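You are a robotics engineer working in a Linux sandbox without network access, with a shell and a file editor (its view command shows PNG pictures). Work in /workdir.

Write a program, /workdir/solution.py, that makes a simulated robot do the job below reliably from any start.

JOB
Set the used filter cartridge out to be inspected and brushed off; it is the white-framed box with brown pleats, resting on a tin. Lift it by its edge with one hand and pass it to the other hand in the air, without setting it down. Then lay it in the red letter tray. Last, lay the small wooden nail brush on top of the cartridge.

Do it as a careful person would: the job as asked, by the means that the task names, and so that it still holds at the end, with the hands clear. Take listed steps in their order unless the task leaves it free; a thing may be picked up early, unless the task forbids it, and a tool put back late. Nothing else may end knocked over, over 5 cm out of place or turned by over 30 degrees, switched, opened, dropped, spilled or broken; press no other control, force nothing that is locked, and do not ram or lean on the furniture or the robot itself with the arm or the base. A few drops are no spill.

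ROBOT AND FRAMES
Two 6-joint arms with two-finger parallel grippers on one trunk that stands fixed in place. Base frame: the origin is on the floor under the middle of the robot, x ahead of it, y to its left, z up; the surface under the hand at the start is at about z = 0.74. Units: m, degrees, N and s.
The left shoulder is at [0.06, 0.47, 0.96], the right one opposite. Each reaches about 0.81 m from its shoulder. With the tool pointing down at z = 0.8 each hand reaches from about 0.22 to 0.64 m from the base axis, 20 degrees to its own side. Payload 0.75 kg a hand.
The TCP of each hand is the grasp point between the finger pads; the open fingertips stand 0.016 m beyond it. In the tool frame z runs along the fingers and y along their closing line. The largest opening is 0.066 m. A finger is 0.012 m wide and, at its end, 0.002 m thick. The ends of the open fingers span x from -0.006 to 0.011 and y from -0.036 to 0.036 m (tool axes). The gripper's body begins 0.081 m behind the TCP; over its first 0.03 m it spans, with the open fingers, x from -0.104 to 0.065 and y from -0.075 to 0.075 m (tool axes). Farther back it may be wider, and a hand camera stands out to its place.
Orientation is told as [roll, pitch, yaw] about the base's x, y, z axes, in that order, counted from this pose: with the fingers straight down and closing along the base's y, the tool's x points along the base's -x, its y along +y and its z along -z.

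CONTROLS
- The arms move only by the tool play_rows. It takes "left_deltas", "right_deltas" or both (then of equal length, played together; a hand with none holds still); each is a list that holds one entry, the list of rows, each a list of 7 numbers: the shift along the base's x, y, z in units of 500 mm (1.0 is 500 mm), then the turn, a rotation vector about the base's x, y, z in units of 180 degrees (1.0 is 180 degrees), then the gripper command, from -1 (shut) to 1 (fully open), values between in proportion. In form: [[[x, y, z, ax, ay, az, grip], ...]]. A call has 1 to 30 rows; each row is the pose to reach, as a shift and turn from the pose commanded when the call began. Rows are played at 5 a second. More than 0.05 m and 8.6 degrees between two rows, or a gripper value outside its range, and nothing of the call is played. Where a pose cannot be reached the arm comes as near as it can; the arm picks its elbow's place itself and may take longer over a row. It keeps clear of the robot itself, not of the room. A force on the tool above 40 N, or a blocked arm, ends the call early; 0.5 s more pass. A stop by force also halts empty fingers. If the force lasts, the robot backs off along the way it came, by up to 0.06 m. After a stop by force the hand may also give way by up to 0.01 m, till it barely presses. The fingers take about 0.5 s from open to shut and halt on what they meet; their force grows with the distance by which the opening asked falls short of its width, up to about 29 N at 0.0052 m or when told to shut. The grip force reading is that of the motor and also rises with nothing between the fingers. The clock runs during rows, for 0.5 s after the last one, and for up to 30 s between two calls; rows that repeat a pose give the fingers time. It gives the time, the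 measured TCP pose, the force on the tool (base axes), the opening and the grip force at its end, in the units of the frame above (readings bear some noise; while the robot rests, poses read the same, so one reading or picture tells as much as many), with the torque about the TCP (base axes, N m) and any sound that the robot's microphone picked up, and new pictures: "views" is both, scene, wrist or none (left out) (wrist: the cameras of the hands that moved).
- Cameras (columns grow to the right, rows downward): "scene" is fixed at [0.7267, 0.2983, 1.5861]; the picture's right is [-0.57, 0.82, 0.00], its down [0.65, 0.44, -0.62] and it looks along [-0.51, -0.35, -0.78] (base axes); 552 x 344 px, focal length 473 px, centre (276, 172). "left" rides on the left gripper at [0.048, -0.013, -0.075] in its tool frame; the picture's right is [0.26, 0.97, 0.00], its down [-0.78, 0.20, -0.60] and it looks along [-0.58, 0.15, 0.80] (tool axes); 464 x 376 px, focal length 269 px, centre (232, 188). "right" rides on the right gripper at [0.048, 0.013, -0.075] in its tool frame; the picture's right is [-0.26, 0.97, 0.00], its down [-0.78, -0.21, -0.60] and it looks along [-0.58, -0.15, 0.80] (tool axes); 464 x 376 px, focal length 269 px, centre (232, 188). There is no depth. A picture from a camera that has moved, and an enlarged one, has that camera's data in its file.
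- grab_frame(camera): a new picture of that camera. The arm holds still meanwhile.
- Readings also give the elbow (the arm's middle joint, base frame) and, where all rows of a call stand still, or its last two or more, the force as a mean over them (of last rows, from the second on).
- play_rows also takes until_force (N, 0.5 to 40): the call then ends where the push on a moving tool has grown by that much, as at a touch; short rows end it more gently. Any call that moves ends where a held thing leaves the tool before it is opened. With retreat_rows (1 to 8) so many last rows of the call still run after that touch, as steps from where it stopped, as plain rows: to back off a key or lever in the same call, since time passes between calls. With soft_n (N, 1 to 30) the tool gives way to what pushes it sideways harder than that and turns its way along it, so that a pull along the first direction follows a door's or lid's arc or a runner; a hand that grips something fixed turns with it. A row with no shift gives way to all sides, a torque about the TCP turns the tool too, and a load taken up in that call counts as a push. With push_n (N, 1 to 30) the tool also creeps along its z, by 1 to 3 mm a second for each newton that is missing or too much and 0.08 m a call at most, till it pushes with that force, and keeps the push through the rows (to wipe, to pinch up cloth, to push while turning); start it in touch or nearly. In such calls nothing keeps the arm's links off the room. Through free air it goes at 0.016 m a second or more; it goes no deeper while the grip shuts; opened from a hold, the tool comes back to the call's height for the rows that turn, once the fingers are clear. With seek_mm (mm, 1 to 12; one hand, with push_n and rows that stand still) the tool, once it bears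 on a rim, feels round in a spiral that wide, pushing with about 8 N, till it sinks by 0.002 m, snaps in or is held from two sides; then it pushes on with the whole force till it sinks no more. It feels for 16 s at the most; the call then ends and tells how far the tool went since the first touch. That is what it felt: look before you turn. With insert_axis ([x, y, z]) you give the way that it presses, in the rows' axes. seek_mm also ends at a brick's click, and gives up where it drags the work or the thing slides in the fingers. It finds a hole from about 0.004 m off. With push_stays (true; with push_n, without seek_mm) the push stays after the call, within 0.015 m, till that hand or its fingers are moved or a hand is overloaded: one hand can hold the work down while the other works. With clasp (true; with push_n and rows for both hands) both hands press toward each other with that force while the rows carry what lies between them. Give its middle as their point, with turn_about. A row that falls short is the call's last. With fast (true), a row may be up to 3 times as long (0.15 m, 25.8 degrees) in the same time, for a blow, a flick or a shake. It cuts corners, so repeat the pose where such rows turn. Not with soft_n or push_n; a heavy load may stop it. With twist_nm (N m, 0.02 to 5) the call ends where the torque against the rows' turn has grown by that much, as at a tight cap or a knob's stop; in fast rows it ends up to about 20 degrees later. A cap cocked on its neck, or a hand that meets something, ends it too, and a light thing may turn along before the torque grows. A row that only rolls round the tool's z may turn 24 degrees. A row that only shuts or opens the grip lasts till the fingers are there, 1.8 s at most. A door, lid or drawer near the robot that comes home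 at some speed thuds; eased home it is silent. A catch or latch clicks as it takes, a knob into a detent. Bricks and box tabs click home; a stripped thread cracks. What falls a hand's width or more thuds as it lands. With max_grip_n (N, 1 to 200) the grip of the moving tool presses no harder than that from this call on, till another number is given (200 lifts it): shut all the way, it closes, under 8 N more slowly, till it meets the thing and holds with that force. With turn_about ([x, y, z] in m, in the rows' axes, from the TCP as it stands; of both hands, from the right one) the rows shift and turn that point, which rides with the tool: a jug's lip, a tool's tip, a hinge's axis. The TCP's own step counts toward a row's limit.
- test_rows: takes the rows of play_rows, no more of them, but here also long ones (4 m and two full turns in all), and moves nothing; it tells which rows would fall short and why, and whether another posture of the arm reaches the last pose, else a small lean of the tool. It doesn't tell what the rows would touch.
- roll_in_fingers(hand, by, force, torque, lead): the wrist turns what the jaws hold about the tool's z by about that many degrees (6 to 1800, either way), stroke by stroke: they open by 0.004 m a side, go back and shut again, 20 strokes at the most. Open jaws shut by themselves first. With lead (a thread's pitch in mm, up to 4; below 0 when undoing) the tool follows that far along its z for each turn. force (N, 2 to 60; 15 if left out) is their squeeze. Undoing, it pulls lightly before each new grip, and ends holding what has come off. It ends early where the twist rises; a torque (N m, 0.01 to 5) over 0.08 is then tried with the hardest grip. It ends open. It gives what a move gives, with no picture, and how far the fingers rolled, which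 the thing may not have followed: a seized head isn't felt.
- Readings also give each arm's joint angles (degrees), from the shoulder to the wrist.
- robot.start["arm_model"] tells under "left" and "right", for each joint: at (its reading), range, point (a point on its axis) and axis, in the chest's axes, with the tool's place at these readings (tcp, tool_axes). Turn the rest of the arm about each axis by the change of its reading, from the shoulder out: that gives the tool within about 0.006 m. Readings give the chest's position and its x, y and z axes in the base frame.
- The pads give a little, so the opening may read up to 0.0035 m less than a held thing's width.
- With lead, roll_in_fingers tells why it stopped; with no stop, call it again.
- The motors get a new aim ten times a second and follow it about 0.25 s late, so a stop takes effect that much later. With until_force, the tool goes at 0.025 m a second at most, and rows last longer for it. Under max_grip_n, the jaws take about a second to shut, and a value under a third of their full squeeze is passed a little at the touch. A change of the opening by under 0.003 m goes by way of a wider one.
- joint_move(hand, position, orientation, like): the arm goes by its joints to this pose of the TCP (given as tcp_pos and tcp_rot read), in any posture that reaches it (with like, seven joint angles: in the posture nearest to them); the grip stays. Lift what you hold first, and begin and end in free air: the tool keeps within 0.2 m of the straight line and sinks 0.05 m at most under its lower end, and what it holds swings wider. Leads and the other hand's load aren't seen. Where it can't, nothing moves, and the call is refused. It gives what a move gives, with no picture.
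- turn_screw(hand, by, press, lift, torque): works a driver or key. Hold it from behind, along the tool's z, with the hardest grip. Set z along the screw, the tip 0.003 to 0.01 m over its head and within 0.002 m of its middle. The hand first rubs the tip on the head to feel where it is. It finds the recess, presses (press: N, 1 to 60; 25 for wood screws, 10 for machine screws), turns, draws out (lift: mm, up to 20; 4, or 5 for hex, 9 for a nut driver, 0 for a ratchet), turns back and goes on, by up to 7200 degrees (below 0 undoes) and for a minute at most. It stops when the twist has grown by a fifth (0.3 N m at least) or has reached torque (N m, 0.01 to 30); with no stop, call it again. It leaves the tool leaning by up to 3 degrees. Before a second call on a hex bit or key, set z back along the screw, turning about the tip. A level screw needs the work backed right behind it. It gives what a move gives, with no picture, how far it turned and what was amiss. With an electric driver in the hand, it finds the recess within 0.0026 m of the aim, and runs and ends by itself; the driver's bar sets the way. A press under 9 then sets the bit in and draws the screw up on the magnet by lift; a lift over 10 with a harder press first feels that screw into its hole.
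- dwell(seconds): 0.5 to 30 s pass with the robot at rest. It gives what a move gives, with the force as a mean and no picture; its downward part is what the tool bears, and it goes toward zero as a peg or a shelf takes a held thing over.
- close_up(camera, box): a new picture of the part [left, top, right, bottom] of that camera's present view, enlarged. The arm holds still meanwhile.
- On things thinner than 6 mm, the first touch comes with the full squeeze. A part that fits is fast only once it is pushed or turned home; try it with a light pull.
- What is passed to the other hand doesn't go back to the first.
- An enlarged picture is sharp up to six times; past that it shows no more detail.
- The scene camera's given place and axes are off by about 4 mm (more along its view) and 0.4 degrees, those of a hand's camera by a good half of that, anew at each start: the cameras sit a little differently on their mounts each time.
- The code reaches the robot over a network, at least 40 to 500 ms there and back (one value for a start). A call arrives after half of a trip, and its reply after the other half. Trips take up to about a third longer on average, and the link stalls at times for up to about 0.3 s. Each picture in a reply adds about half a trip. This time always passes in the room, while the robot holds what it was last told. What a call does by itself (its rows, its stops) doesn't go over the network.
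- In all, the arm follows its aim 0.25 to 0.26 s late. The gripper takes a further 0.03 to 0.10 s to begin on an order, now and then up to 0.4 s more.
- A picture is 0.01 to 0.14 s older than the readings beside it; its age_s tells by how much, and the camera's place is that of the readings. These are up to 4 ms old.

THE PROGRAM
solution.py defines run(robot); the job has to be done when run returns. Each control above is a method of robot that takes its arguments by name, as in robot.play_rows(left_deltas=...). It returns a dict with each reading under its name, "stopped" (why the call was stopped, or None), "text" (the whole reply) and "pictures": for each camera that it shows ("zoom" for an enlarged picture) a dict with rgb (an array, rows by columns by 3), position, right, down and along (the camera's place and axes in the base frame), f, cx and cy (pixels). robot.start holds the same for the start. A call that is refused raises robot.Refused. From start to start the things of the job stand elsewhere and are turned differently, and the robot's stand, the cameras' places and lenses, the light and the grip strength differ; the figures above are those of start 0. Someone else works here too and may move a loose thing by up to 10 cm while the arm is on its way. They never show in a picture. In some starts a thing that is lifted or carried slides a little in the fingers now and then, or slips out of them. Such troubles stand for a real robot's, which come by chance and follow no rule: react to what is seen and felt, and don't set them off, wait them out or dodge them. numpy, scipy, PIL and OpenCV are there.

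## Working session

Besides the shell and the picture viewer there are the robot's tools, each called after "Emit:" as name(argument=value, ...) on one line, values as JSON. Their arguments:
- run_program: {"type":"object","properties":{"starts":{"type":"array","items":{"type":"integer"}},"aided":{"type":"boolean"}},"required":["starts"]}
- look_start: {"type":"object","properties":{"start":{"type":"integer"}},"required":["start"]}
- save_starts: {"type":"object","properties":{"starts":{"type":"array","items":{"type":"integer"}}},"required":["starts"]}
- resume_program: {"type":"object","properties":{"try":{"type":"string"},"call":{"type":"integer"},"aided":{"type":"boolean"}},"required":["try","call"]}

Start 0 reads:
time: 0.0
left_tcp_pos: [0.3268, 0.1377, 1.0374]
left_tcp_rot: [0.6, 0.5, 0.0]
left_contact_force: [0.2, 0.3, -0.2]
left_ft_torque: [-0.03, -0.04, 0.01]
left_opening: 0.0662
left_grip_force: 0.1
left_joint angles: [51.3, 13.7, 0.0, 76.4, 0.0, 90.8, 51.2]
left_elbow: [0.1431, 0.3721, 1.2388]
right_tcp_pos: [0.266, -0.1163, 1.0884]
right_tcp_rot: [-0.6, 0.3, 0.1]
right_contact_force: [-0.9, -0.6, 0.1]
right_ft_torque: [0.05, -0.02, -0.03]
right_opening: 0.0658
right_grip_force: 0.1
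right_joint angles: [59.8, 10.9, 0.0, 70.5, 0.0, 99.3, 59.7]
right_elbow: [0.1171, -0.3737, 1.2417]
chest position: [0.0, -0.0, 0.9602]
chest axes: [[1.0, 0.0, 0.0], [0.0, 1.0, 0.0], [0.0, 0.0, 1.0]]
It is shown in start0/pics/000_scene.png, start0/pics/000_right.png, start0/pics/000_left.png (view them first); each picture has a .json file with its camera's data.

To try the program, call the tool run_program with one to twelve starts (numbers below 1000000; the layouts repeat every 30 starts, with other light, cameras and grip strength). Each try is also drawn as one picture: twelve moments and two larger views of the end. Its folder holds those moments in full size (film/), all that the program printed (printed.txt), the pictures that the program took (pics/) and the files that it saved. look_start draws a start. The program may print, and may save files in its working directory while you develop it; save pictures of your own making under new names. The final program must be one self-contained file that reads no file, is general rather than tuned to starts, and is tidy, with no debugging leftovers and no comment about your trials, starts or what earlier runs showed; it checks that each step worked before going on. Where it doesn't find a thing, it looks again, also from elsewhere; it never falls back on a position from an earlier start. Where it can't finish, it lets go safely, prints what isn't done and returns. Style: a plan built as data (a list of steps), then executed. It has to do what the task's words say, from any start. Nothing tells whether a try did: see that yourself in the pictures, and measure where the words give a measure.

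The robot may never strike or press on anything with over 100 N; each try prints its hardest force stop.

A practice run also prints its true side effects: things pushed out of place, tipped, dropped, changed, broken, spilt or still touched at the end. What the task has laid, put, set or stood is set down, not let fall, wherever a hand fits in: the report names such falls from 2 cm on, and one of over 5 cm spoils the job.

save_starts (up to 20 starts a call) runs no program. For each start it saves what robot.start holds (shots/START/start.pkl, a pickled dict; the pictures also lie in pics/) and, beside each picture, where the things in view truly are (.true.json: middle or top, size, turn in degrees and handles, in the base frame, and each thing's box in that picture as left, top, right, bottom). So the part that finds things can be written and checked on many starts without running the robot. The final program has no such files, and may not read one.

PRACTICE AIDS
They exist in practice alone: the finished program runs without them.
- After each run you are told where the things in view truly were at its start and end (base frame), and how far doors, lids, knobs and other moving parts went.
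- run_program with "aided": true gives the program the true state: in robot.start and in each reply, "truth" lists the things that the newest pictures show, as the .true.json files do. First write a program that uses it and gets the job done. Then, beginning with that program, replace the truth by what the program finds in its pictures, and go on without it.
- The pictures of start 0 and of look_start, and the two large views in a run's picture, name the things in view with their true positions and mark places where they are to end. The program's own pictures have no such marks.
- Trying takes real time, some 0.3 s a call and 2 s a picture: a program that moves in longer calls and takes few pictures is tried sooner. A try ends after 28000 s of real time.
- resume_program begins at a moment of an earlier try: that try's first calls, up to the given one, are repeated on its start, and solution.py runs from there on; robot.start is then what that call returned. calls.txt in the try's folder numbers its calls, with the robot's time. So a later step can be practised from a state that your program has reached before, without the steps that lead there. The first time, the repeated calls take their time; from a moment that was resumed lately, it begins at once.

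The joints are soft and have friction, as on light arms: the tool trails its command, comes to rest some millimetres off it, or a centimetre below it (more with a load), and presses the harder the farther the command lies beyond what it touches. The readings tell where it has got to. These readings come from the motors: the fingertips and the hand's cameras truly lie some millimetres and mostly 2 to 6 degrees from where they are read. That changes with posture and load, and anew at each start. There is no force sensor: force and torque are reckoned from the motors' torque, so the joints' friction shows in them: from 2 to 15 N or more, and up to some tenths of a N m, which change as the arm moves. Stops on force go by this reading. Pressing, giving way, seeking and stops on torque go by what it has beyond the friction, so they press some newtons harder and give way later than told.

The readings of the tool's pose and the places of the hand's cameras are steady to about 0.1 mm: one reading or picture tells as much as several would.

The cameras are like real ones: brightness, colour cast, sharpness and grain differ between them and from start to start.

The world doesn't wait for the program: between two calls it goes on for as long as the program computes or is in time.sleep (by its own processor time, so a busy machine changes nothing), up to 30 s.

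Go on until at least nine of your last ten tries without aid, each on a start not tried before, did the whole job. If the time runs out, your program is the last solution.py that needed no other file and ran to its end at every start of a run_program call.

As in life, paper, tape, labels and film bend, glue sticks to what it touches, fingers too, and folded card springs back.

```bash
cd /workdir; ls -laR . | head -50; for f in start0/pics/*.json; do echo $f; cat $f; echo; done; nproc; free -g; python3 -c "import cv2, scipy, numpy; print(cv2.__version__, scipy.__version__, numpy.__version__)"; pip list 2>/dev/null
```

```text
.:
total 16
drwxr-xr-x  4 agent agent 4096 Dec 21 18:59 .
drwxr-xr-x 22 root  root  4096 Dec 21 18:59 ..
drwxr-xr-x  2 agent agent 4096 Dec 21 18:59 pics
drwxr-xr-x  3 agent agent 4096 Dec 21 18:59 start0

./pics:
total 8
drwxr-xr-x 2 agent agent 4096 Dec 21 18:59 .
drwxr-xr-x 4 agent agent 4096 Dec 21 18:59 ..

./start0:
total 12
drwxr-xr-x 3 agent agent 4096 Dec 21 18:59 .
drwxr-xr-x 4 agent agent 4096 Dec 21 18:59 ..
drwxr-xr-x 2 agent agent 4096 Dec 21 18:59 pics

./start0/pics:
total 772
drwxr-xr-x 2 agent agent   4096 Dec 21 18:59 .
drwxr-xr-x 3 agent agent   4096 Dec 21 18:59 ..
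-rw-r--r-- 1 agent agent    198 Jan  1  1970 000_left.json
-rw-r--r-- 1 agent agent 238490 Jan  1  1970 000_left.png
-rw-r--r-- 1 agent agent    200 Jan  1  1970 000_right.json
-rw-r--r-- 1 agent agent 247597 Jan  1  1970 000_right.png
-rw-r--r-- 1 agent agent    198 Jan  1  1970 000_scene.json
-rw-r--r-- 1 agent agent 274448 Jan  1  1970 000_scene.png
start0/pics/000_left.json
{"position": [0.2787, 0.1251, 1.1134], "right": [-0.2563, 0.9665, 0.0136], "down": [0.7814, 0.1989, 0.5915], "along": [0.5689, 0.1622, -0.8062], "f": 269.3, "cx": 232.0, "cy": 188.0, "age_s": 0.115}
start0/pics/000_right.json
{"position": [0.2184, -0.102, 1.1634], "right": [0.2541, 0.9671, -0.0113], "down": [0.7796, -0.1979, 0.5942], "along": [0.5724, -0.1598, -0.8042], "f": 269.3, "cx": 232.0, "cy": 188.0, "age_s": 0.112}
start0/pics/000_scene.json
{"position": [0.7267, 0.2983, 1.5861], "right": [-0.5653, 0.8249, 0.0], "down": [0.6464, 0.4429, -0.6213], "along": [-0.5125, -0.3512, -0.7836], "f": 472.6, "cx": 276.0, "cy": 172.0, "age_s": 0.101}
2
               total        used        free      shared  buff/cache   available
Mem:               3           0           3           0           0           3
Swap:              0           0           0
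4.12.0 1.16.1 2.3.5
```

View /workdir/start0/pics/000_scene.png

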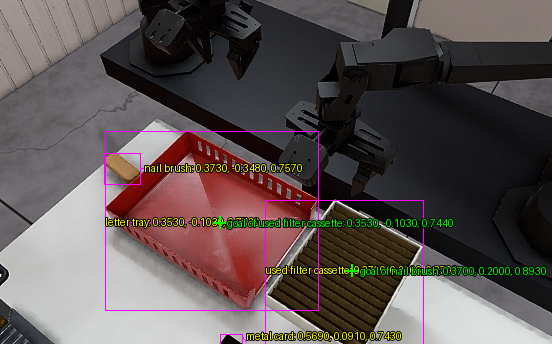

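View /workdir/start0/pics/000_left.png

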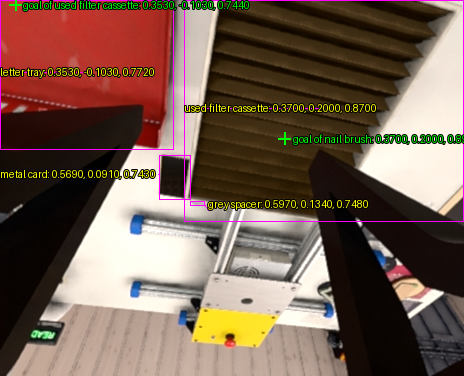

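View /workdir/start0/pics/000_right.png

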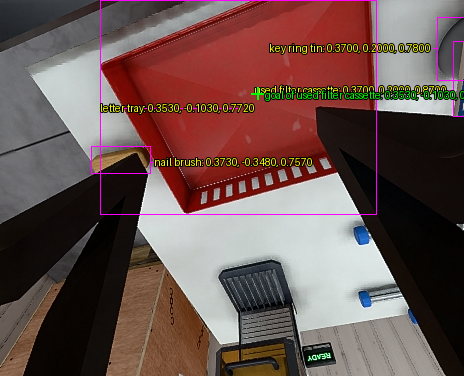

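Emit:
save_starts(starts=[0,1,2,3,4,5,6,7,8,9,10,11,12,13,14,15,16,17,18,19])

```text
shots/0: start.pkl, pics/000_scene.true.json, pics/000_right.true.json, pics/000_left.true.json
shots/1: start.pkl, pics/000_scene.true.json, pics/000_right.true.json, pics/000_left.true.json
shots/2: start.pkl, pics/000_scene.true.json, pics/000_right.true.json, pics/000_left.true.json
shots/3: start.pkl, pics/000_scene.true.json, pics/000_right.true.json, pics/000_left.true.json
shots/4: start.pkl, pics/000_scene.true.json, pics/000_right.true.json, pics/000_left.true.json
shots/5: start.pkl, pics/000_scene.true.json, pics/000_right.true.json, pics/000_left.true.json
shots/6: start.pkl, pics/000_scene.true.json, pics/000_right.true.json, pics/000_left.true.json
shots/7: start.pkl, pics/000_scene.true.json, pics/000_right.true.json, pics/000_left.true.json
shots/8: start.pkl, pics/000_scene.true.json, pics/000_right.true.json, pics/000_left.true.json
shots/9: start.pkl, pics/000_scene.true.json, pics/000_right.true.json, pics/000_left.true.json
shots/10: start.pkl, pics/000_scene.true.json, pics/000_right.true.json, pics/000_left.true.json
shots/11: start.pkl, pics/000_scene.true.json, pics/000_right.true.json, pics/000_left.true.json
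shots/12: start.pkl, pics/000_scene.true.json, pics/000_right.true.json, pics/000_left.true.json
shots/13: start.pkl, pics/000_scene.true.json, pics/000_right.true.json, pics/000_left.true.json
shots/14: start.pkl, pics/000_scene.true.json, pics/000_right.true.json, pics/000_left.true.json
shots/15: start.pkl, pics/000_scene.true.json, pics/000_right.true.json, pics/000_left.true.json
shots/16: start.pkl, pics/000_scene.true.json, pics/000_right.true.json, pics/000_left.true.json
shots/17: start.pkl, pics/000_scene.true.json, pics/000_right.true.json, pics/000_left.true.json
shots/18: start.pkl, pics/000_scene.true.json, pics/000_right.true.json, pics/000_left.true.json
shots/19: start.pkl, pics/000_scene.true.json, pics/000_right.true.json, pics/000_left.true.json
```

```bash
cd /workdir; ls -R shots/0; for c in scene left right; do cat shots/0/pics/000_$c.true.json; echo; done; python3 -c "
import pickle
d=pickle.load(open('shots/0/start.pkl','rb'))
for k,v in d.items():
    if k=='pictures':
        for c,p in v.items(): print(c,{a:(b if a!='rgb' else b.shape) for a,b in p.items()})
    else: print(k,':',v)
"
```

```text
shots/0:
pics
start.pkl

shots/0/pics:
000_left.json
000_left.png
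000_left.true.json
000_right.json
000_right.png
000_right.true.json
000_scene.json
000_scene.png
000_scene.true.json
{"time_s": 0.0, "things": [{"name": "used filter cassette", "centre": [0.37, 0.2, 0.87], "size": [0.17, 0.22, 0.04], "yaw": -90.0, "tilt": 0, "foot_top_z": [0.85, 0.89], "box": [265, 200, 423, 344]}, {"name": "offcut tray", "top": [0.353, -0.103, 0.744], "size": [0.24, 0.33], "yaw": -179.0}, {"name": "nail brush", "centre": [0.373, -0.348, 0.757], "size": [0.095, 0.036, 0.034], "yaw": -96.0, "tilt": 0, "foot_top_z": [0.74, 0.774], "box": [104, 153, 140, 184]}, {"name": "key ring tin", "centre": [0.37, 0.2, 0.78], "size": [0.086, 0.086, 0.08], "yaw": -90.0, "tilt": 0, "foot_top_z": [0.74, 0.82]}, {"name": "letter tray", "centre": [0.353, -0.103, 0.772], "size": [0.255, 0.345, 0.065], "yaw": -179.0, "tilt": 0, "foot_top_z": [0.74, 0.805], "box": [105, 131, 318, 310]}, {"name": "metal card", "centre": [0.569, 0.091, 0.743], "size": [0.054, 0.086, 0.001], "yaw": -90.0, "tilt": 0, "foot_top_z": [0.742, 0.743], "box": [220, 334, 242, 344]}, {"name": "grey spacer", "centre": [0.597, 0.134, 0.748], "size": [0.029, 0.028, 0.016], "yaw": -90.0, "tilt": 0, "foot_top_z": [0.74, 0.756]}]}
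{"time_s": 0.0, "things": [{"name": "used filter cassette", "centre": [0.37, 0.2, 0.87], "size": [0.17, 0.22, 0.04], "yaw": -90.0, "tilt": 0, "foot_top_z": [0.85, 0.89], "box": [184, 0, 463, 221]}, {"name": "offcut tray", "top": [0.353, -0.103, 0.744], "size": [0.24, 0.33], "yaw": -179.0}, {"name": "nail brush", "centre": [0.373, -0.348, 0.757], "size": [0.095, 0.036, 0.034], "yaw": -96.0, "tilt": 0, "foot_top_z": [0.74, 0.774]}, {"name": "key ring tin", "centre": [0.37, 0.2, 0.78], "size": [0.086, 0.086, 0.08], "yaw": -90.0, "tilt": 0, "foot_top_z": [0.74, 0.82]}, {"name": "letter tray", "centre": [0.353, -0.103, 0.772], "size": [0.255, 0.345, 0.065], "yaw": -179.0, "tilt": 0, "foot_top_z": [0.74, 0.805], "box": [0, 0, 173, 149]}, {"name": "metal card", "centre": [0.569, 0.091, 0.743], "size": [0.054, 0.086, 0.001], "yaw": -90.0, "tilt": 0, "foot_top_z": [0.742, 0.743], "box": [159, 155, 190, 199]}, {"name": "grey spacer", "centre": [0.597, 0.134, 0.748], "size": [0.029, 0.028, 0.016], "yaw": -90.0, "tilt": 0, "foot_top_z": [0.74, 0.756], "box": [190, 201, 204, 205]}]}
{"time_s": 0.0, "things": [{"name": "used filter cassette", "centre": [0.37, 0.2, 0.87], "size": [0.17, 0.22, 0.04], "yaw": -90.0, "tilt": 0, "foot_top_z": [0.85, 0.89], "box": [453, 41, 464, 116]}, {"name": "offcut tray", "top": [0.353, -0.103, 0.744], "size": [0.24, 0.33], "yaw": -179.0}, {"name": "nail brush", "centre": [0.373, -0.348, 0.757], "size": [0.095, 0.036, 0.034], "yaw": -96.0, "tilt": 0, "foot_top_z": [0.74, 0.774], "box": [91, 146, 150, 173]}, {"name": "key ring tin", "centre": [0.37, 0.2, 0.78], "size": [0.086, 0.086, 0.08], "yaw": -90.0, "tilt": 0, "foot_top_z": [0.74, 0.82], "box": [437, 17, 464, 80]}, {"name": "letter tray", "centre": [0.353, -0.103, 0.772], "size": [0.255, 0.345, 0.065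], "yaw": -179.0, "tilt": 0, "foot_top_z": [0.74, 0.805], "box": [100, 0, 376, 214]}, {"name": "metal card", "centre": [0.569, 0.091, 0.743], "size": [0.054, 0.086, 0.001], "yaw": -90.0, "tilt": 0, "foot_top_z": [0.742, 0.743]}, {"name": "grey spacer", "centre": [0.597, 0.134, 0.748], "size": [0.029, 0.028, 0.016], "yaw": -90.0, "tilt": 0, "foot_top_z": [0.74, 0.756]}]}
stopped : None
text : time: 0.0
left_tcp_pos: [0.3268, 0.1377, 1.0374]
left_tcp_rot: [0.6, 0.5, 0.0]
left_contact_force: [0.2, 0.3, -0.2]
left_ft_torque: [-0.03, -0.04, 0.01]
left_opening: 0.0662
left_grip_force: 0.1
left_joint angles: [51.3, 13.7, 0.0, 76.4, 0.0, 90.8, 51.2]
left_elbow: [0.1431, 0.3721, 1.2388]
right_tcp_pos: [0.266, -0.1163, 1.0884]
right_tcp_rot: [-0.6, 0.3, 0.1]
right_contact_force: [-0.9, -0.6, 0.1]
right_ft_torque: [0.05, -0.02, -0.03]
right_opening: 0.0658
right_grip_force: 0.1
right_joint angles: [59.8, 10.9, 0.0, 70.5, 0.0, 99.3, 59.7]
right_elbow: [0.1171, -0.3737, 1.2417]
chest position: [0.0, -0.0, 0.9602]
chest axes: [[1.0, 0.0, 0.0], [0.0, 1.0, 0.0], [0.0, 0.0, 1.0]]
time : 0.0
left_tcp_pos : [0.3268, 0.1377, 1.0374]
left_tcp_rot : [0.6, 0.5, 0.0]
left_contact_force : [0.2, 0.3, -0.2]
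left_ft_torque : [-0.03, -0.04, 0.01]
left_opening : 0.0662
left_grip_force : 0.1
left_joint angles : [51.3, 13.7, 0.0, 76.4, 0.0, 90.8, 51.2]
left_elbow : [0.1431, 0.3721, 1.2388]
right_tcp_pos : [0.266, -0.1163, 1.0884]
right_tcp_rot : [-0.6, 0.3, 0.1]
right_contact_force : [-0.9, -0.6, 0.1]
right_ft_torque : [0.05, -0.02, -0.03]
right_opening : 0.0658
right_grip_force : 0.1
right_joint angles : [59.8, 10.9, 0.0, 70.5, 0.0, 99.3, 59.7]
right_elbow : [0.1171, -0.3737, 1.2417]
chest position : [0.0, -0.0, 0.9602]
chest axes : [[1.0, 0.0, 0.0], [0.0, 1.0, 0.0], [0.0, 0.0, 1.0]]
scene {'position': array([0.7267, 0.2983, 1.5861]), 'right': array([-0.5653,  0.8249,  0.    ]), 'down': array([ 0.6464,  0.4429, -0.6213]), 'along': array([-0.5125, -0.3512, -0.7836]), 'f': 472.6, 'cx': 276.0, 'cy': 172.0, 'age_s': 0.101, 'rgb': (344, 552, 3)}
right {'position': array([ 0.2184, -0.102 ,  1.1634]), 'right': array([ 0.2541,  0.9671, -0.0113]), 'down': array([ 0.7796, -0.1979,  0.5942]), 'along': array([ 0.5724, -0.1598, -0.8042]), 'f': 269.3, 'cx': 232.0, 'cy': 188.0, 'age_s': 0.112, 'rgb': (376, 464, 3)}
left {'position': array([0.2787, 0.1251, 1.1134]), 'right': array([-0.2563,  0.9665,  0.0136]), 'down': array([0.7814, 0.1989, 0.5915]), 'along': array([ 0.5689,  0.1622, -0.8062]), 'f': 269.3, 'cx': 232.0, 'cy': 188.0, 'age_s': 0.115, 'rgb': (376, 464, 3)}
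arm_model : {'left': {'at': [51.26, 13.67, 0.01, 76.38, 0.03, 90.78, 51.2], 'range': [[-175.0, 175.0], [-104.0, 70.0], [0.0, 0.0], [2.0, 178.0], [-175.0, 175.0], [-105.0, 126.0], [-175.0, 175.0]], 'point': [[0.06, 0.47, -0.048], [0.06, 0.47, 0.0], [0.06, 0.47, 0.0], [0.1406, 0.3696, 0.2774], [0.2657, 0.2136, 0.2773], [0.3283, 0.1356, 0.2772], [0.3273, 0.1367, 0.1724]], 'axis': [[0.0, 0.0, -1.0], [0.78, 0.6258, 0.0], [0.0, 0.0, 0.0], [0.78, 0.6258, 0.0], [-0.6258, 0.78, 0.0009], [0.78, 0.6258, -0.0006], [0.0095, -0.011, 0.9999]], 'slides': [False, False, False, False, False, False, False], 'tcp': [0.3265, 0.1378, 0.0775], 'tool_axes': [[-1.0, 0.0002, 0.0087], [0.0003, 0.9999, 0.011], [-0.0087, 0.011, -0.9999]]}, 'right': {'at': [59.82, 10.88, 0.0, 70.53, -0.01, 99.27, 59.71], 'range': [[-175.0, 175.0], [-104.0, 70.0], [0.0, 0.0], [2.0, 178.0], [-175.0, 175.0], [-105.0, 126.0], [-175.0, 175.0]], 'point': [[0.06, -0.47, -0.0481], [0.06, -0.47, 0.0], [0.06, -0.47, 0.0], [0.1179, -0.3705, 0.2834], [0.2173, -0.1995, 0.3132], [0.267, -0.1141, 0.3281], [0.2664, -0.1152, 0.2234]], 'axis': [[0.0, 0.0, 1.0], [-0.8644, 0.5028, 0.0], [0.0, 0.0, 0.0], [-0.8644, 0.5028, 0.0], [0.4971, 0.8547, 0.1492], [-0.8644, 0.5028, -0.0002], [-0.0059, -0.0106, -0.9999]], 'slides': [False, False, False, False, False, False, False], 'tcp': [0.2659, -0.1162, 0.1284], 'tool_axes': [[-1.0, -0.001, 0.0051], [-0.001, 0.9999, -0.0106], [-0.0051, -0.0106, -0.9999]]}}
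```

Emit:
save_starts(starts=[20,21,22,23,24,25,26,27,28,29,30,31,32,33,34,35,36,37,38,39])

```text
shots/20: start.pkl, pics/000_scene.true.json, pics/000_right.true.json, pics/000_left.true.json
shots/21: start.pkl, pics/000_scene.true.json, pics/000_right.true.json, pics/000_left.true.json
shots/22: start.pkl, pics/000_scene.true.json, pics/000_right.true.json, pics/000_left.true.json
shots/23: start.pkl, pics/000_scene.true.json, pics/000_right.true.json, pics/000_left.true.json
shots/24: start.pkl, pics/000_scene.true.json, pics/000_right.true.json, pics/000_left.true.json
shots/25: start.pkl, pics/000_scene.true.json, pics/000_right.true.json, pics/000_left.true.json
shots/26: start.pkl, pics/000_scene.true.json, pics/000_right.true.json, pics/000_left.true.json
shots/27: start.pkl, pics/000_scene.true.json, pics/000_right.true.json, pics/000_left.true.json
shots/28: start.pkl, pics/000_scene.true.json, pics/000_right.true.json, pics/000_left.true.json
shots/29: start.pkl, pics/000_scene.true.json, pics/000_right.true.json, pics/000_left.true.json
shots/30: start.pkl, pics/000_scene.true.json, pics/000_right.true.json, pics/000_left.true.json
shots/31: start.pkl, pics/000_scene.true.json, pics/000_right.true.json, pics/000_left.true.json
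shots/32: start.pkl, pics/000_scene.true.json, pics/000_right.true.json, pics/000_left.true.json
shots/33: start.pkl, pics/000_scene.true.json, pics/000_right.true.json, pics/000_left.true.json
shots/34: start.pkl, pics/000_scene.true.json, pics/000_right.true.json, pics/000_left.true.json
shots/35: start.pkl, pics/000_scene.true.json, pics/000_right.true.json, pics/000_left.true.json
shots/36: start.pkl, pics/000_scene.true.json, pics/000_right.true.json, pics/000_left.true.json
shots/37: start.pkl, pics/000_scene.true.json, pics/000_right.true.json, pics/000_left.true.json
shots/38: start.pkl, pics/000_scene.true.json, pics/000_right.true.json, pics/000_left.true.json
shots/39: start.pkl, pics/000_scene.true.json, pics/000_right.true.json, pics/000_left.true.json
```

```bash
cd /workdir; cat > tab.py <<'E'
import json,pickle,glob,sys
import numpy as np
for s in range(40):
    try: d=pickle.load(open(f'shots/{s}/start.pkl','rb'))
    except: continue
    T={}
    for c in ['scene','left','right']:
        for t in json.load(open(f'shots/{s}/pics/000_{c}.true.json'))['things']:
            T[t['name']]=t
    print('START',s,'L',d['left_tcp_pos'],'R',d['right_tcp_pos'],'chest',d['chest position'],'cam',d['pictures']['scene']['position'],d['pictures']['scene']['f'], d['pictures']['left']['f'])
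    for n,t in T.items():
        if n=='offcut tray': continue
        print('    ',n,t.get('centre',t.get('top')),t['size'],t['yaw'],t.get('tilt'),t.get('foot_top_z'))
E
python3 tab.py | head -300
```

```text
START 0 L [0.3268, 0.1377, 1.0374] R [0.266, -0.1163, 1.0884] chest [0.0, -0.0, 0.9602] cam [0.7267 0.2983 1.5861] 472.6 269.3
     used filter cassette [0.37, 0.2, 0.87] [0.17, 0.22, 0.04] -90.0 0 [0.85, 0.89]
     nail brush [0.373, -0.348, 0.757] [0.095, 0.036, 0.034] -96.0 0 [0.74, 0.774]
     key ring tin [0.37, 0.2, 0.78] [0.086, 0.086, 0.08] -90.0 0 [0.74, 0.82]
     letter tray [0.353, -0.103, 0.772] [0.255, 0.345, 0.065] -179.0 0 [0.74, 0.805]
     metal card [0.569, 0.091, 0.743] [0.054, 0.086, 0.001] -90.0 0 [0.742, 0.743]
     grey spacer [0.597, 0.134, 0.748] [0.029, 0.028, 0.016] -90.0 0 [0.74, 0.756]
START 1 L [0.2708, 0.1046, 1.0596] R [0.3037, -0.1823, 1.0961] chest [0.0001, 0.0001, 0.9599] cam [0.8752 0.4359 1.347 ] 472.6 269.3
     used filter cassette [0.37, 0.15, 0.87] [0.17, 0.22, 0.04] -90.0 0 [0.85, 0.89]
     nail brush [0.446, -0.331, 0.757] [0.095, 0.036, 0.034] 13.0 0 [0.74, 0.774]
     key ring tin [0.37, 0.15, 0.78] [0.086, 0.086, 0.08] -90.0 0 [0.74, 0.82]
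     letter tray [0.41, -0.15, 0.772] [0.255, 0.345, 0.065] -90.0 0 [0.74, 0.805]
     metal card [0.569, 0.041, 0.743] [0.054, 0.086, 0.001] -90.0 0 [0.742, 0.743]
START 2 L [0.3237, 0.1438, 1.0549] R [0.3716, -0.192, 1.0142] chest [-0.0, -0.0, 0.9601] cam [ 0.7705 -0.6037  1.4356] 346.6 269.3
     used filter cassette [0.42, 0.2, 0.87] [0.17, 0.22, 0.04] -90.0 0 [0.85, 0.89]
     nail brush [0.422, -0.342, 0.757] [0.095, 0.036, 0.034] 33.0 0 [0.74, 0.774]
     lid [0.42, 0.2, 0.828] [0.091, 0.091, 0.044] -90.0 0 [0.806, 0.85]
     letter tray [0.388, -0.079, 0.772] [0.255, 0.345, 0.065] 88.0 0 [0.74, 0.805]
     key ring tin [0.42, 0.2, 0.78] [0.086, 0.086, 0.08] -90.0 0 [0.74, 0.82]
     grey spacer [0.647, 0.133, 0.748] [0.029, 0.028, 0.016] -90.0 0 [0.74, 0.756]
     metal card [0.619, 0.091, 0.743] [0.054, 0.086, 0.001] -90.0 0 [0.742, 0.743]
START 3 L [0.2831, 0.0629, 1.071] R [0.348, -0.233, 1.0416] chest [0.0002, -0.0, 0.9599] cam [0.9175 0.208  1.4348] 471.6 269.3
     used filter cassette [0.37, 0.15, 0.87] [0.17, 0.22, 0.04] -90.0 0 [0.85, 0.89]
     nail brush [0.263, -0.403, 0.757] [0.095, 0.036, 0.034] -111.0 0 [0.74, 0.774]
     letter tray [0.41, -0.15, 0.772] [0.255, 0.345, 0.065] -90.0 0 [0.74, 0.805]
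     key ring tin [0.37, 0.15, 0.78] [0.086, 0.086, 0.08] -90.0 0 [0.74, 0.82]Traceback (most recent call last):
  File "/workdir/tab.py", line 13, in <module>
    print('    ',n,t.get('centre',t.get('top')),t['size'],t['yaw'],t.get('tilt'),t.get('foot_top_z'))
                                                ~^^^^^^^^
KeyError: 'size'
```

```bash
cd /workdir; cat > tab.py <<'E'
import json,pickle,glob,sys
import numpy as np
names={}
for s in range(40):
    try: d=pickle.load(open(f'shots/{s}/start.pkl','rb'))
    except: continue
    T={}
    for c in ['scene','left','right']:
        for t in json.load(open(f'shots/{s}/pics/000_{c}.true.json'))['things']:
            T[t['name']]=t
            names.setdefault(t['name'],t)
    f=lambda n:(T[n]['centre'][:2],T[n]['yaw']) if n in T else None
    print(s,'cas',f('used filter cassette'),'tray',f('letter tray'),'br',f('nail brush'),'cam',d['pictures']['scene']['position'].round(2),d['pictures']['scene']['f'])
for n,t in names.items(): print(t)
E
python3 tab.py
cat > mont.py <<'E'
import sys,cv2,numpy as np
def mont(files,cols,out,scale=1,labels=None):
    ims=[cv2.imread(f) if isinstance(f,str) else f for f in files]
    h=max(i.shape[0] for i in ims); w=max(i.shape[1] for i in ims)
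    rows=(len(ims)+cols-1)//cols
    M=np.zeros((rows*h,cols*w,3),np.uint8)
    for k,i in enumerate(ims):
        r,c=divmod(k,cols); M[r*h:r*h+i.shape[0],c*w:c*w+i.shape[1]]=i
        lab=labels[k] if labels else (files[k][-28:] if isinstance(files[k],str) else str(k))
        cv2.putText(M,str(lab),(c*w+3,r*h+14),0,0.45,(0,255,255),1)
    if scale!=1: M=cv2.resize(M,None,fx=scale,fy=scale,interpolation=cv2.INTER_AREA if scale<1 else cv2.INTER_CUBIC)
    cv2.imwrite(out,M)
if __name__=='__main__':
    mont(sys.argv[4:],int(sys.argv[2]),sys.argv[1],float(sys.argv[3]))
E
mkdir -p v; python3 mont.py v/s0.png 3 1 $(for i in $(seq 0 11); do echo shots/$i/pics/000_scene.png; done);python3 mont.py v/s1.png 3 1 $(for i in $(seq 12 23); do echo shots/$i/pics/000_scene.png; done);python3 mont.py v/s2.png 3 1 $(for i in $(seq 24 35); do echo shots/$i/pics/000_scene.png; done)
```

```text
0 cas ([0.37, 0.2], -90.0) tray ([0.353, -0.103], -179.0) br ([0.373, -0.348], -96.0) cam [0.73 0.3  1.59] 472.6
1 cas ([0.37, 0.15], -90.0) tray ([0.41, -0.15], -90.0) br ([0.446, -0.331], 13.0) cam [0.88 0.44 1.35] 472.6
2 cas ([0.42, 0.2], -90.0) tray ([0.388, -0.079], 88.0) br ([0.422, -0.342], 33.0) cam [ 0.77 -0.6   1.44] 346.6
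3 cas ([0.37, 0.15], -90.0) tray ([0.41, -0.15], -90.0) br ([0.263, -0.403], -111.0) cam [0.92 0.21 1.43] 471.6
4 cas ([0.42, 0.15], -90.0) tray ([0.46, -0.15], -90.0) br ([0.43, -0.358], -12.0) cam [0.61 0.47 1.55] 472.6
5 cas ([0.37, 0.1], -90.0) tray ([0.41, -0.2], -90.0) br ([0.27, -0.427], -33.0) cam [0.97 0.25 1.88] 472.6
6 cas ([0.37, 0.1], -90.0) tray ([0.41, -0.2], -90.0) br ([0.438, -0.4], 52.0) cam [ 0.67 -0.74  1.48] 333.4
7 cas ([0.37, 0.15], -90.0) tray ([0.41, -0.15], -90.0) br ([0.35, -0.393], -28.0) cam [ 0.64 -0.63  1.55] 337.6
8 cas ([0.37, 0.15], -90.0) tray ([0.41, -0.15], -90.0) br ([0.282, -0.401], 176.0) cam [0.23 0.4  1.62] 353.4
9 cas ([0.37, 0.15], -90.0) tray ([0.41, -0.15], -90.0) br ([0.385, -0.366], 22.0) cam [ 0.84 -0.68  1.87] 462.2
10 cas ([0.37, 0.15], -90.0) tray ([0.41, -0.15], -90.0) br ([0.348, -0.388], -75.0) cam [1.28 0.24 1.62] 472.6
11 cas ([0.37, 0.15], -90.0) tray ([0.41, -0.15], -90.0) br ([0.247, -0.346], 157.0) cam [0.81 0.37 1.46] 472.6
12 cas ([0.37, 0.15], -90.0) tray ([0.41, -0.15], -90.0) br ([0.306, -0.383], 30.0) cam [0.98 0.02 1.46] 437.4
13 cas ([0.37, 0.1], -90.0) tray ([0.41, -0.2], -90.0) br ([0.296, -0.457], 53.0) cam [1.12 0.27 1.77] 472.6
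14 cas ([0.42, 0.15], -90.0) tray ([0.46, -0.15], -90.0) br ([0.432, -0.39], -170.0) cam [0.98 0.27 1.46] 472.6
15 cas ([0.42, 0.15], -90.0) tray ([0.388, -0.146], -96.0) br ([0.498, -0.377], -124.0) cam [ 0.85 -0.35  1.62] 344.5
16 cas ([0.37, 0.15], -90.0) tray ([0.41, -0.15], -90.0) br ([0.403, -0.384], -158.0) cam [ 0.6  -0.78  1.38] 342.7
17 cas ([0.42, 0.15], -90.0) tray ([0.46, -0.15], -90.0) br ([0.389, -0.33], 173.0) cam [ 0.76 -0.43  1.59] 317.7
18 cas ([0.37, 0.15], -90.0) tray ([0.41, -0.15], -90.0) br ([0.444, -0.375], -1.0) cam [ 0.82 -0.25  1.63] 354.3
19 cas ([0.37, 0.15], -90.0) tray ([0.41, -0.15], -90.0) br ([0.307, -0.407], -176.0) cam [ 0.58 -0.75  1.42] 355.8
20 cas ([0.42, 0.15], -90.0) tray ([0.46, -0.15], -90.0) br ([0.357, -0.367], -96.0) cam [0.71 0.31 1.6 ] 452.1
21 cas ([0.37, 0.15], -90.0) tray ([0.384, -0.135], -4.0) br ([0.449, -0.406], 34.0) cam [0.81 0.29 1.56] 472.6
22 cas ([0.42, 0.15], -90.0) tray ([0.46, -0.15], -90.0) br ([0.326, -0.327], -3.0) cam [0.76 0.31 1.6 ] 472.6
23 cas ([0.42, 0.1], -90.0) tray ([0.46, -0.2], -90.0) br ([0.393, -0.434], 133.0) cam [ 0.84 -0.56  1.56] 358.7
24 cas ([0.37, 0.15], -90.0) tray ([0.41, -0.15], -90.0) br ([0.466, -0.404], 146.0) cam [ 0.87 -0.65  1.39] 346.4
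25 cas ([0.42, 0.15], -90.0) tray ([0.46, -0.15], -90.0) br ([0.351, -0.36], 3.0) cam [0.95 0.01 1.54] 431.9
26 cas ([0.42, 0.1], -90.0) tray ([0.46, -0.2], -90.0) br ([0.471, -0.419], 106.0) cam [0.55 0.37 1.63] 472.6
27 cas ([0.37, 0.15], -90.0) tray ([0.41, -0.15], -90.0) br ([0.433, -0.409], 110.0) cam [ 0.84 -0.67  1.4 ] 359.4
28 cas ([0.52, 0.3], -90.0) tray ([0.48, 0.054], -173.0) br ([0.465, -0.262], -140.0) cam [0.82 0.77 1.82] 472.6
29 cas ([0.37, 0.15], -90.0) tray ([0.41, -0.15], -90.0) br ([0.454, -0.404], -85.0) cam [0.93 0.35 1.41] 472.6
30 cas ([0.37, 0.2], -90.0) tray ([0.353, -0.103], -179.0) br ([0.373, -0.348], -96.0) cam [ 0.72 -0.37  1.61] 356.5
31 cas ([0.37, 0.15], -90.0) tray ([0.41, -0.15], -90.0) br ([0.446, -0.331], 13.0) cam [ 0.84 -0.6   1.35] 351.6
32 cas ([0.42, 0.2], -90.0) tray ([0.388, -0.079], 88.0) br ([0.422, -0.342], 33.0) cam [0.56 0.54 1.52] 454.2
33 cas ([0.37, 0.15], -90.0) tray ([0.41, -0.15], -90.0) br ([0.263, -0.403], -111.0) cam [0.97 0.17 1.38] 472.6
34 cas ([0.42, 0.15], -90.0) tray ([0.46, -0.15], -90.0) br ([0.43, -0.358], -12.0) cam [0.67 0.38 1.6 ] 472.6
35 cas ([0.37, 0.1], -90.0) tray ([0.41, -0.2], -90.0) br ([0.27, -0.427], -33.0) cam [ 0.83 -0.16  1.62] 395.9
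36 cas ([0.37, 0.1], -90.0) tray ([0.41, -0.2], -90.0) br ([0.438, -0.4], 52.0) cam [0.91 0.16 1.54] 472.6
37 cas ([0.37, 0.15], -90.0) tray ([0.41, -0.15], -90.0) br ([0.35, -0.393], -28.0) cam [1.01 0.36 1.84] 472.6
38 cas ([0.37, 0.15], -90.0) tray ([0.41, -0.15], -90.0) br ([0.282, -0.401], 176.0) cam [0.71 0.51 1.37] 472.6
39 cas ([0.37, 0.15], -90.0) tray ([0.41, -0.15], -90.0) br ([0.385, -0.366], 22.0) cam [0.81 0.41 1.46] 472.6
{'name': 'used filter cassette', 'centre': [0.37, 0.2, 0.87], 'size': [0.17, 0.22, 0.04], 'yaw': -90.0, 'tilt': 0, 'foot_top_z': [0.85, 0.89], 'box': [265, 200, 423, 344]}
{'name': 'offcut tray', 'top': [0.353, -0.103, 0.744], 'size': [0.24, 0.33], 'yaw': -179.0}
{'name': 'nail brush', 'centre': [0.373, -0.348, 0.757], 'size': [0.095, 0.036, 0.034], 'yaw': -96.0, 'tilt': 0, 'foot_top_z': [0.74, 0.774], 'box': [104, 153, 140, 184]}
{'name': 'key ring tin', 'centre': [0.37, 0.2, 0.78], 'size': [0.086, 0.086, 0.08], 'yaw': -90.0, 'tilt': 0, 'foot_top_z': [0.74, 0.82]}
{'name': 'letter tray', 'centre': [0.353, -0.103, 0.772], 'size': [0.255, 0.345, 0.065], 'yaw': -179.0, 'tilt': 0, 'foot_top_z': [0.74, 0.805], 'box': [105, 131, 318, 310]}
{'name': 'metal card', 'centre': [0.569, 0.091, 0.743], 'size': [0.054, 0.086, 0.001], 'yaw': -90.0, 'tilt': 0, 'foot_top_z': [0.742, 0.743], 'box': [220, 334, 242, 344]}
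{'name': 'grey spacer', 'centre': [0.597, 0.134, 0.748], 'size': [0.029, 0.028, 0.016], 'yaw': -90.0, 'tilt': 0, 'foot_top_z': [0.74, 0.756]}
{'name': 'lid', 'centre': [0.42, 0.2, 0.828], 'size': [0.091, 0.091, 0.044], 'yaw': -90.0, 'tilt': 0, 'foot_top_z': [0.806, 0.85], 'handles': [[0.42, 0.2, 0.845]], 'box': [354, 157, 372, 166]}
{'name': 'amber laser shield', 'centre': [0.772, -0.275, 1.06], 'handles': [[0.688, -0.275, 0.963]], 'moves': 'slides', 'axis': [0.0, 0.0, 1.0], 'now': 0.165, 'shut_open': [0.0, 0.165], 'box': [0, 274, 20, 344]}
```

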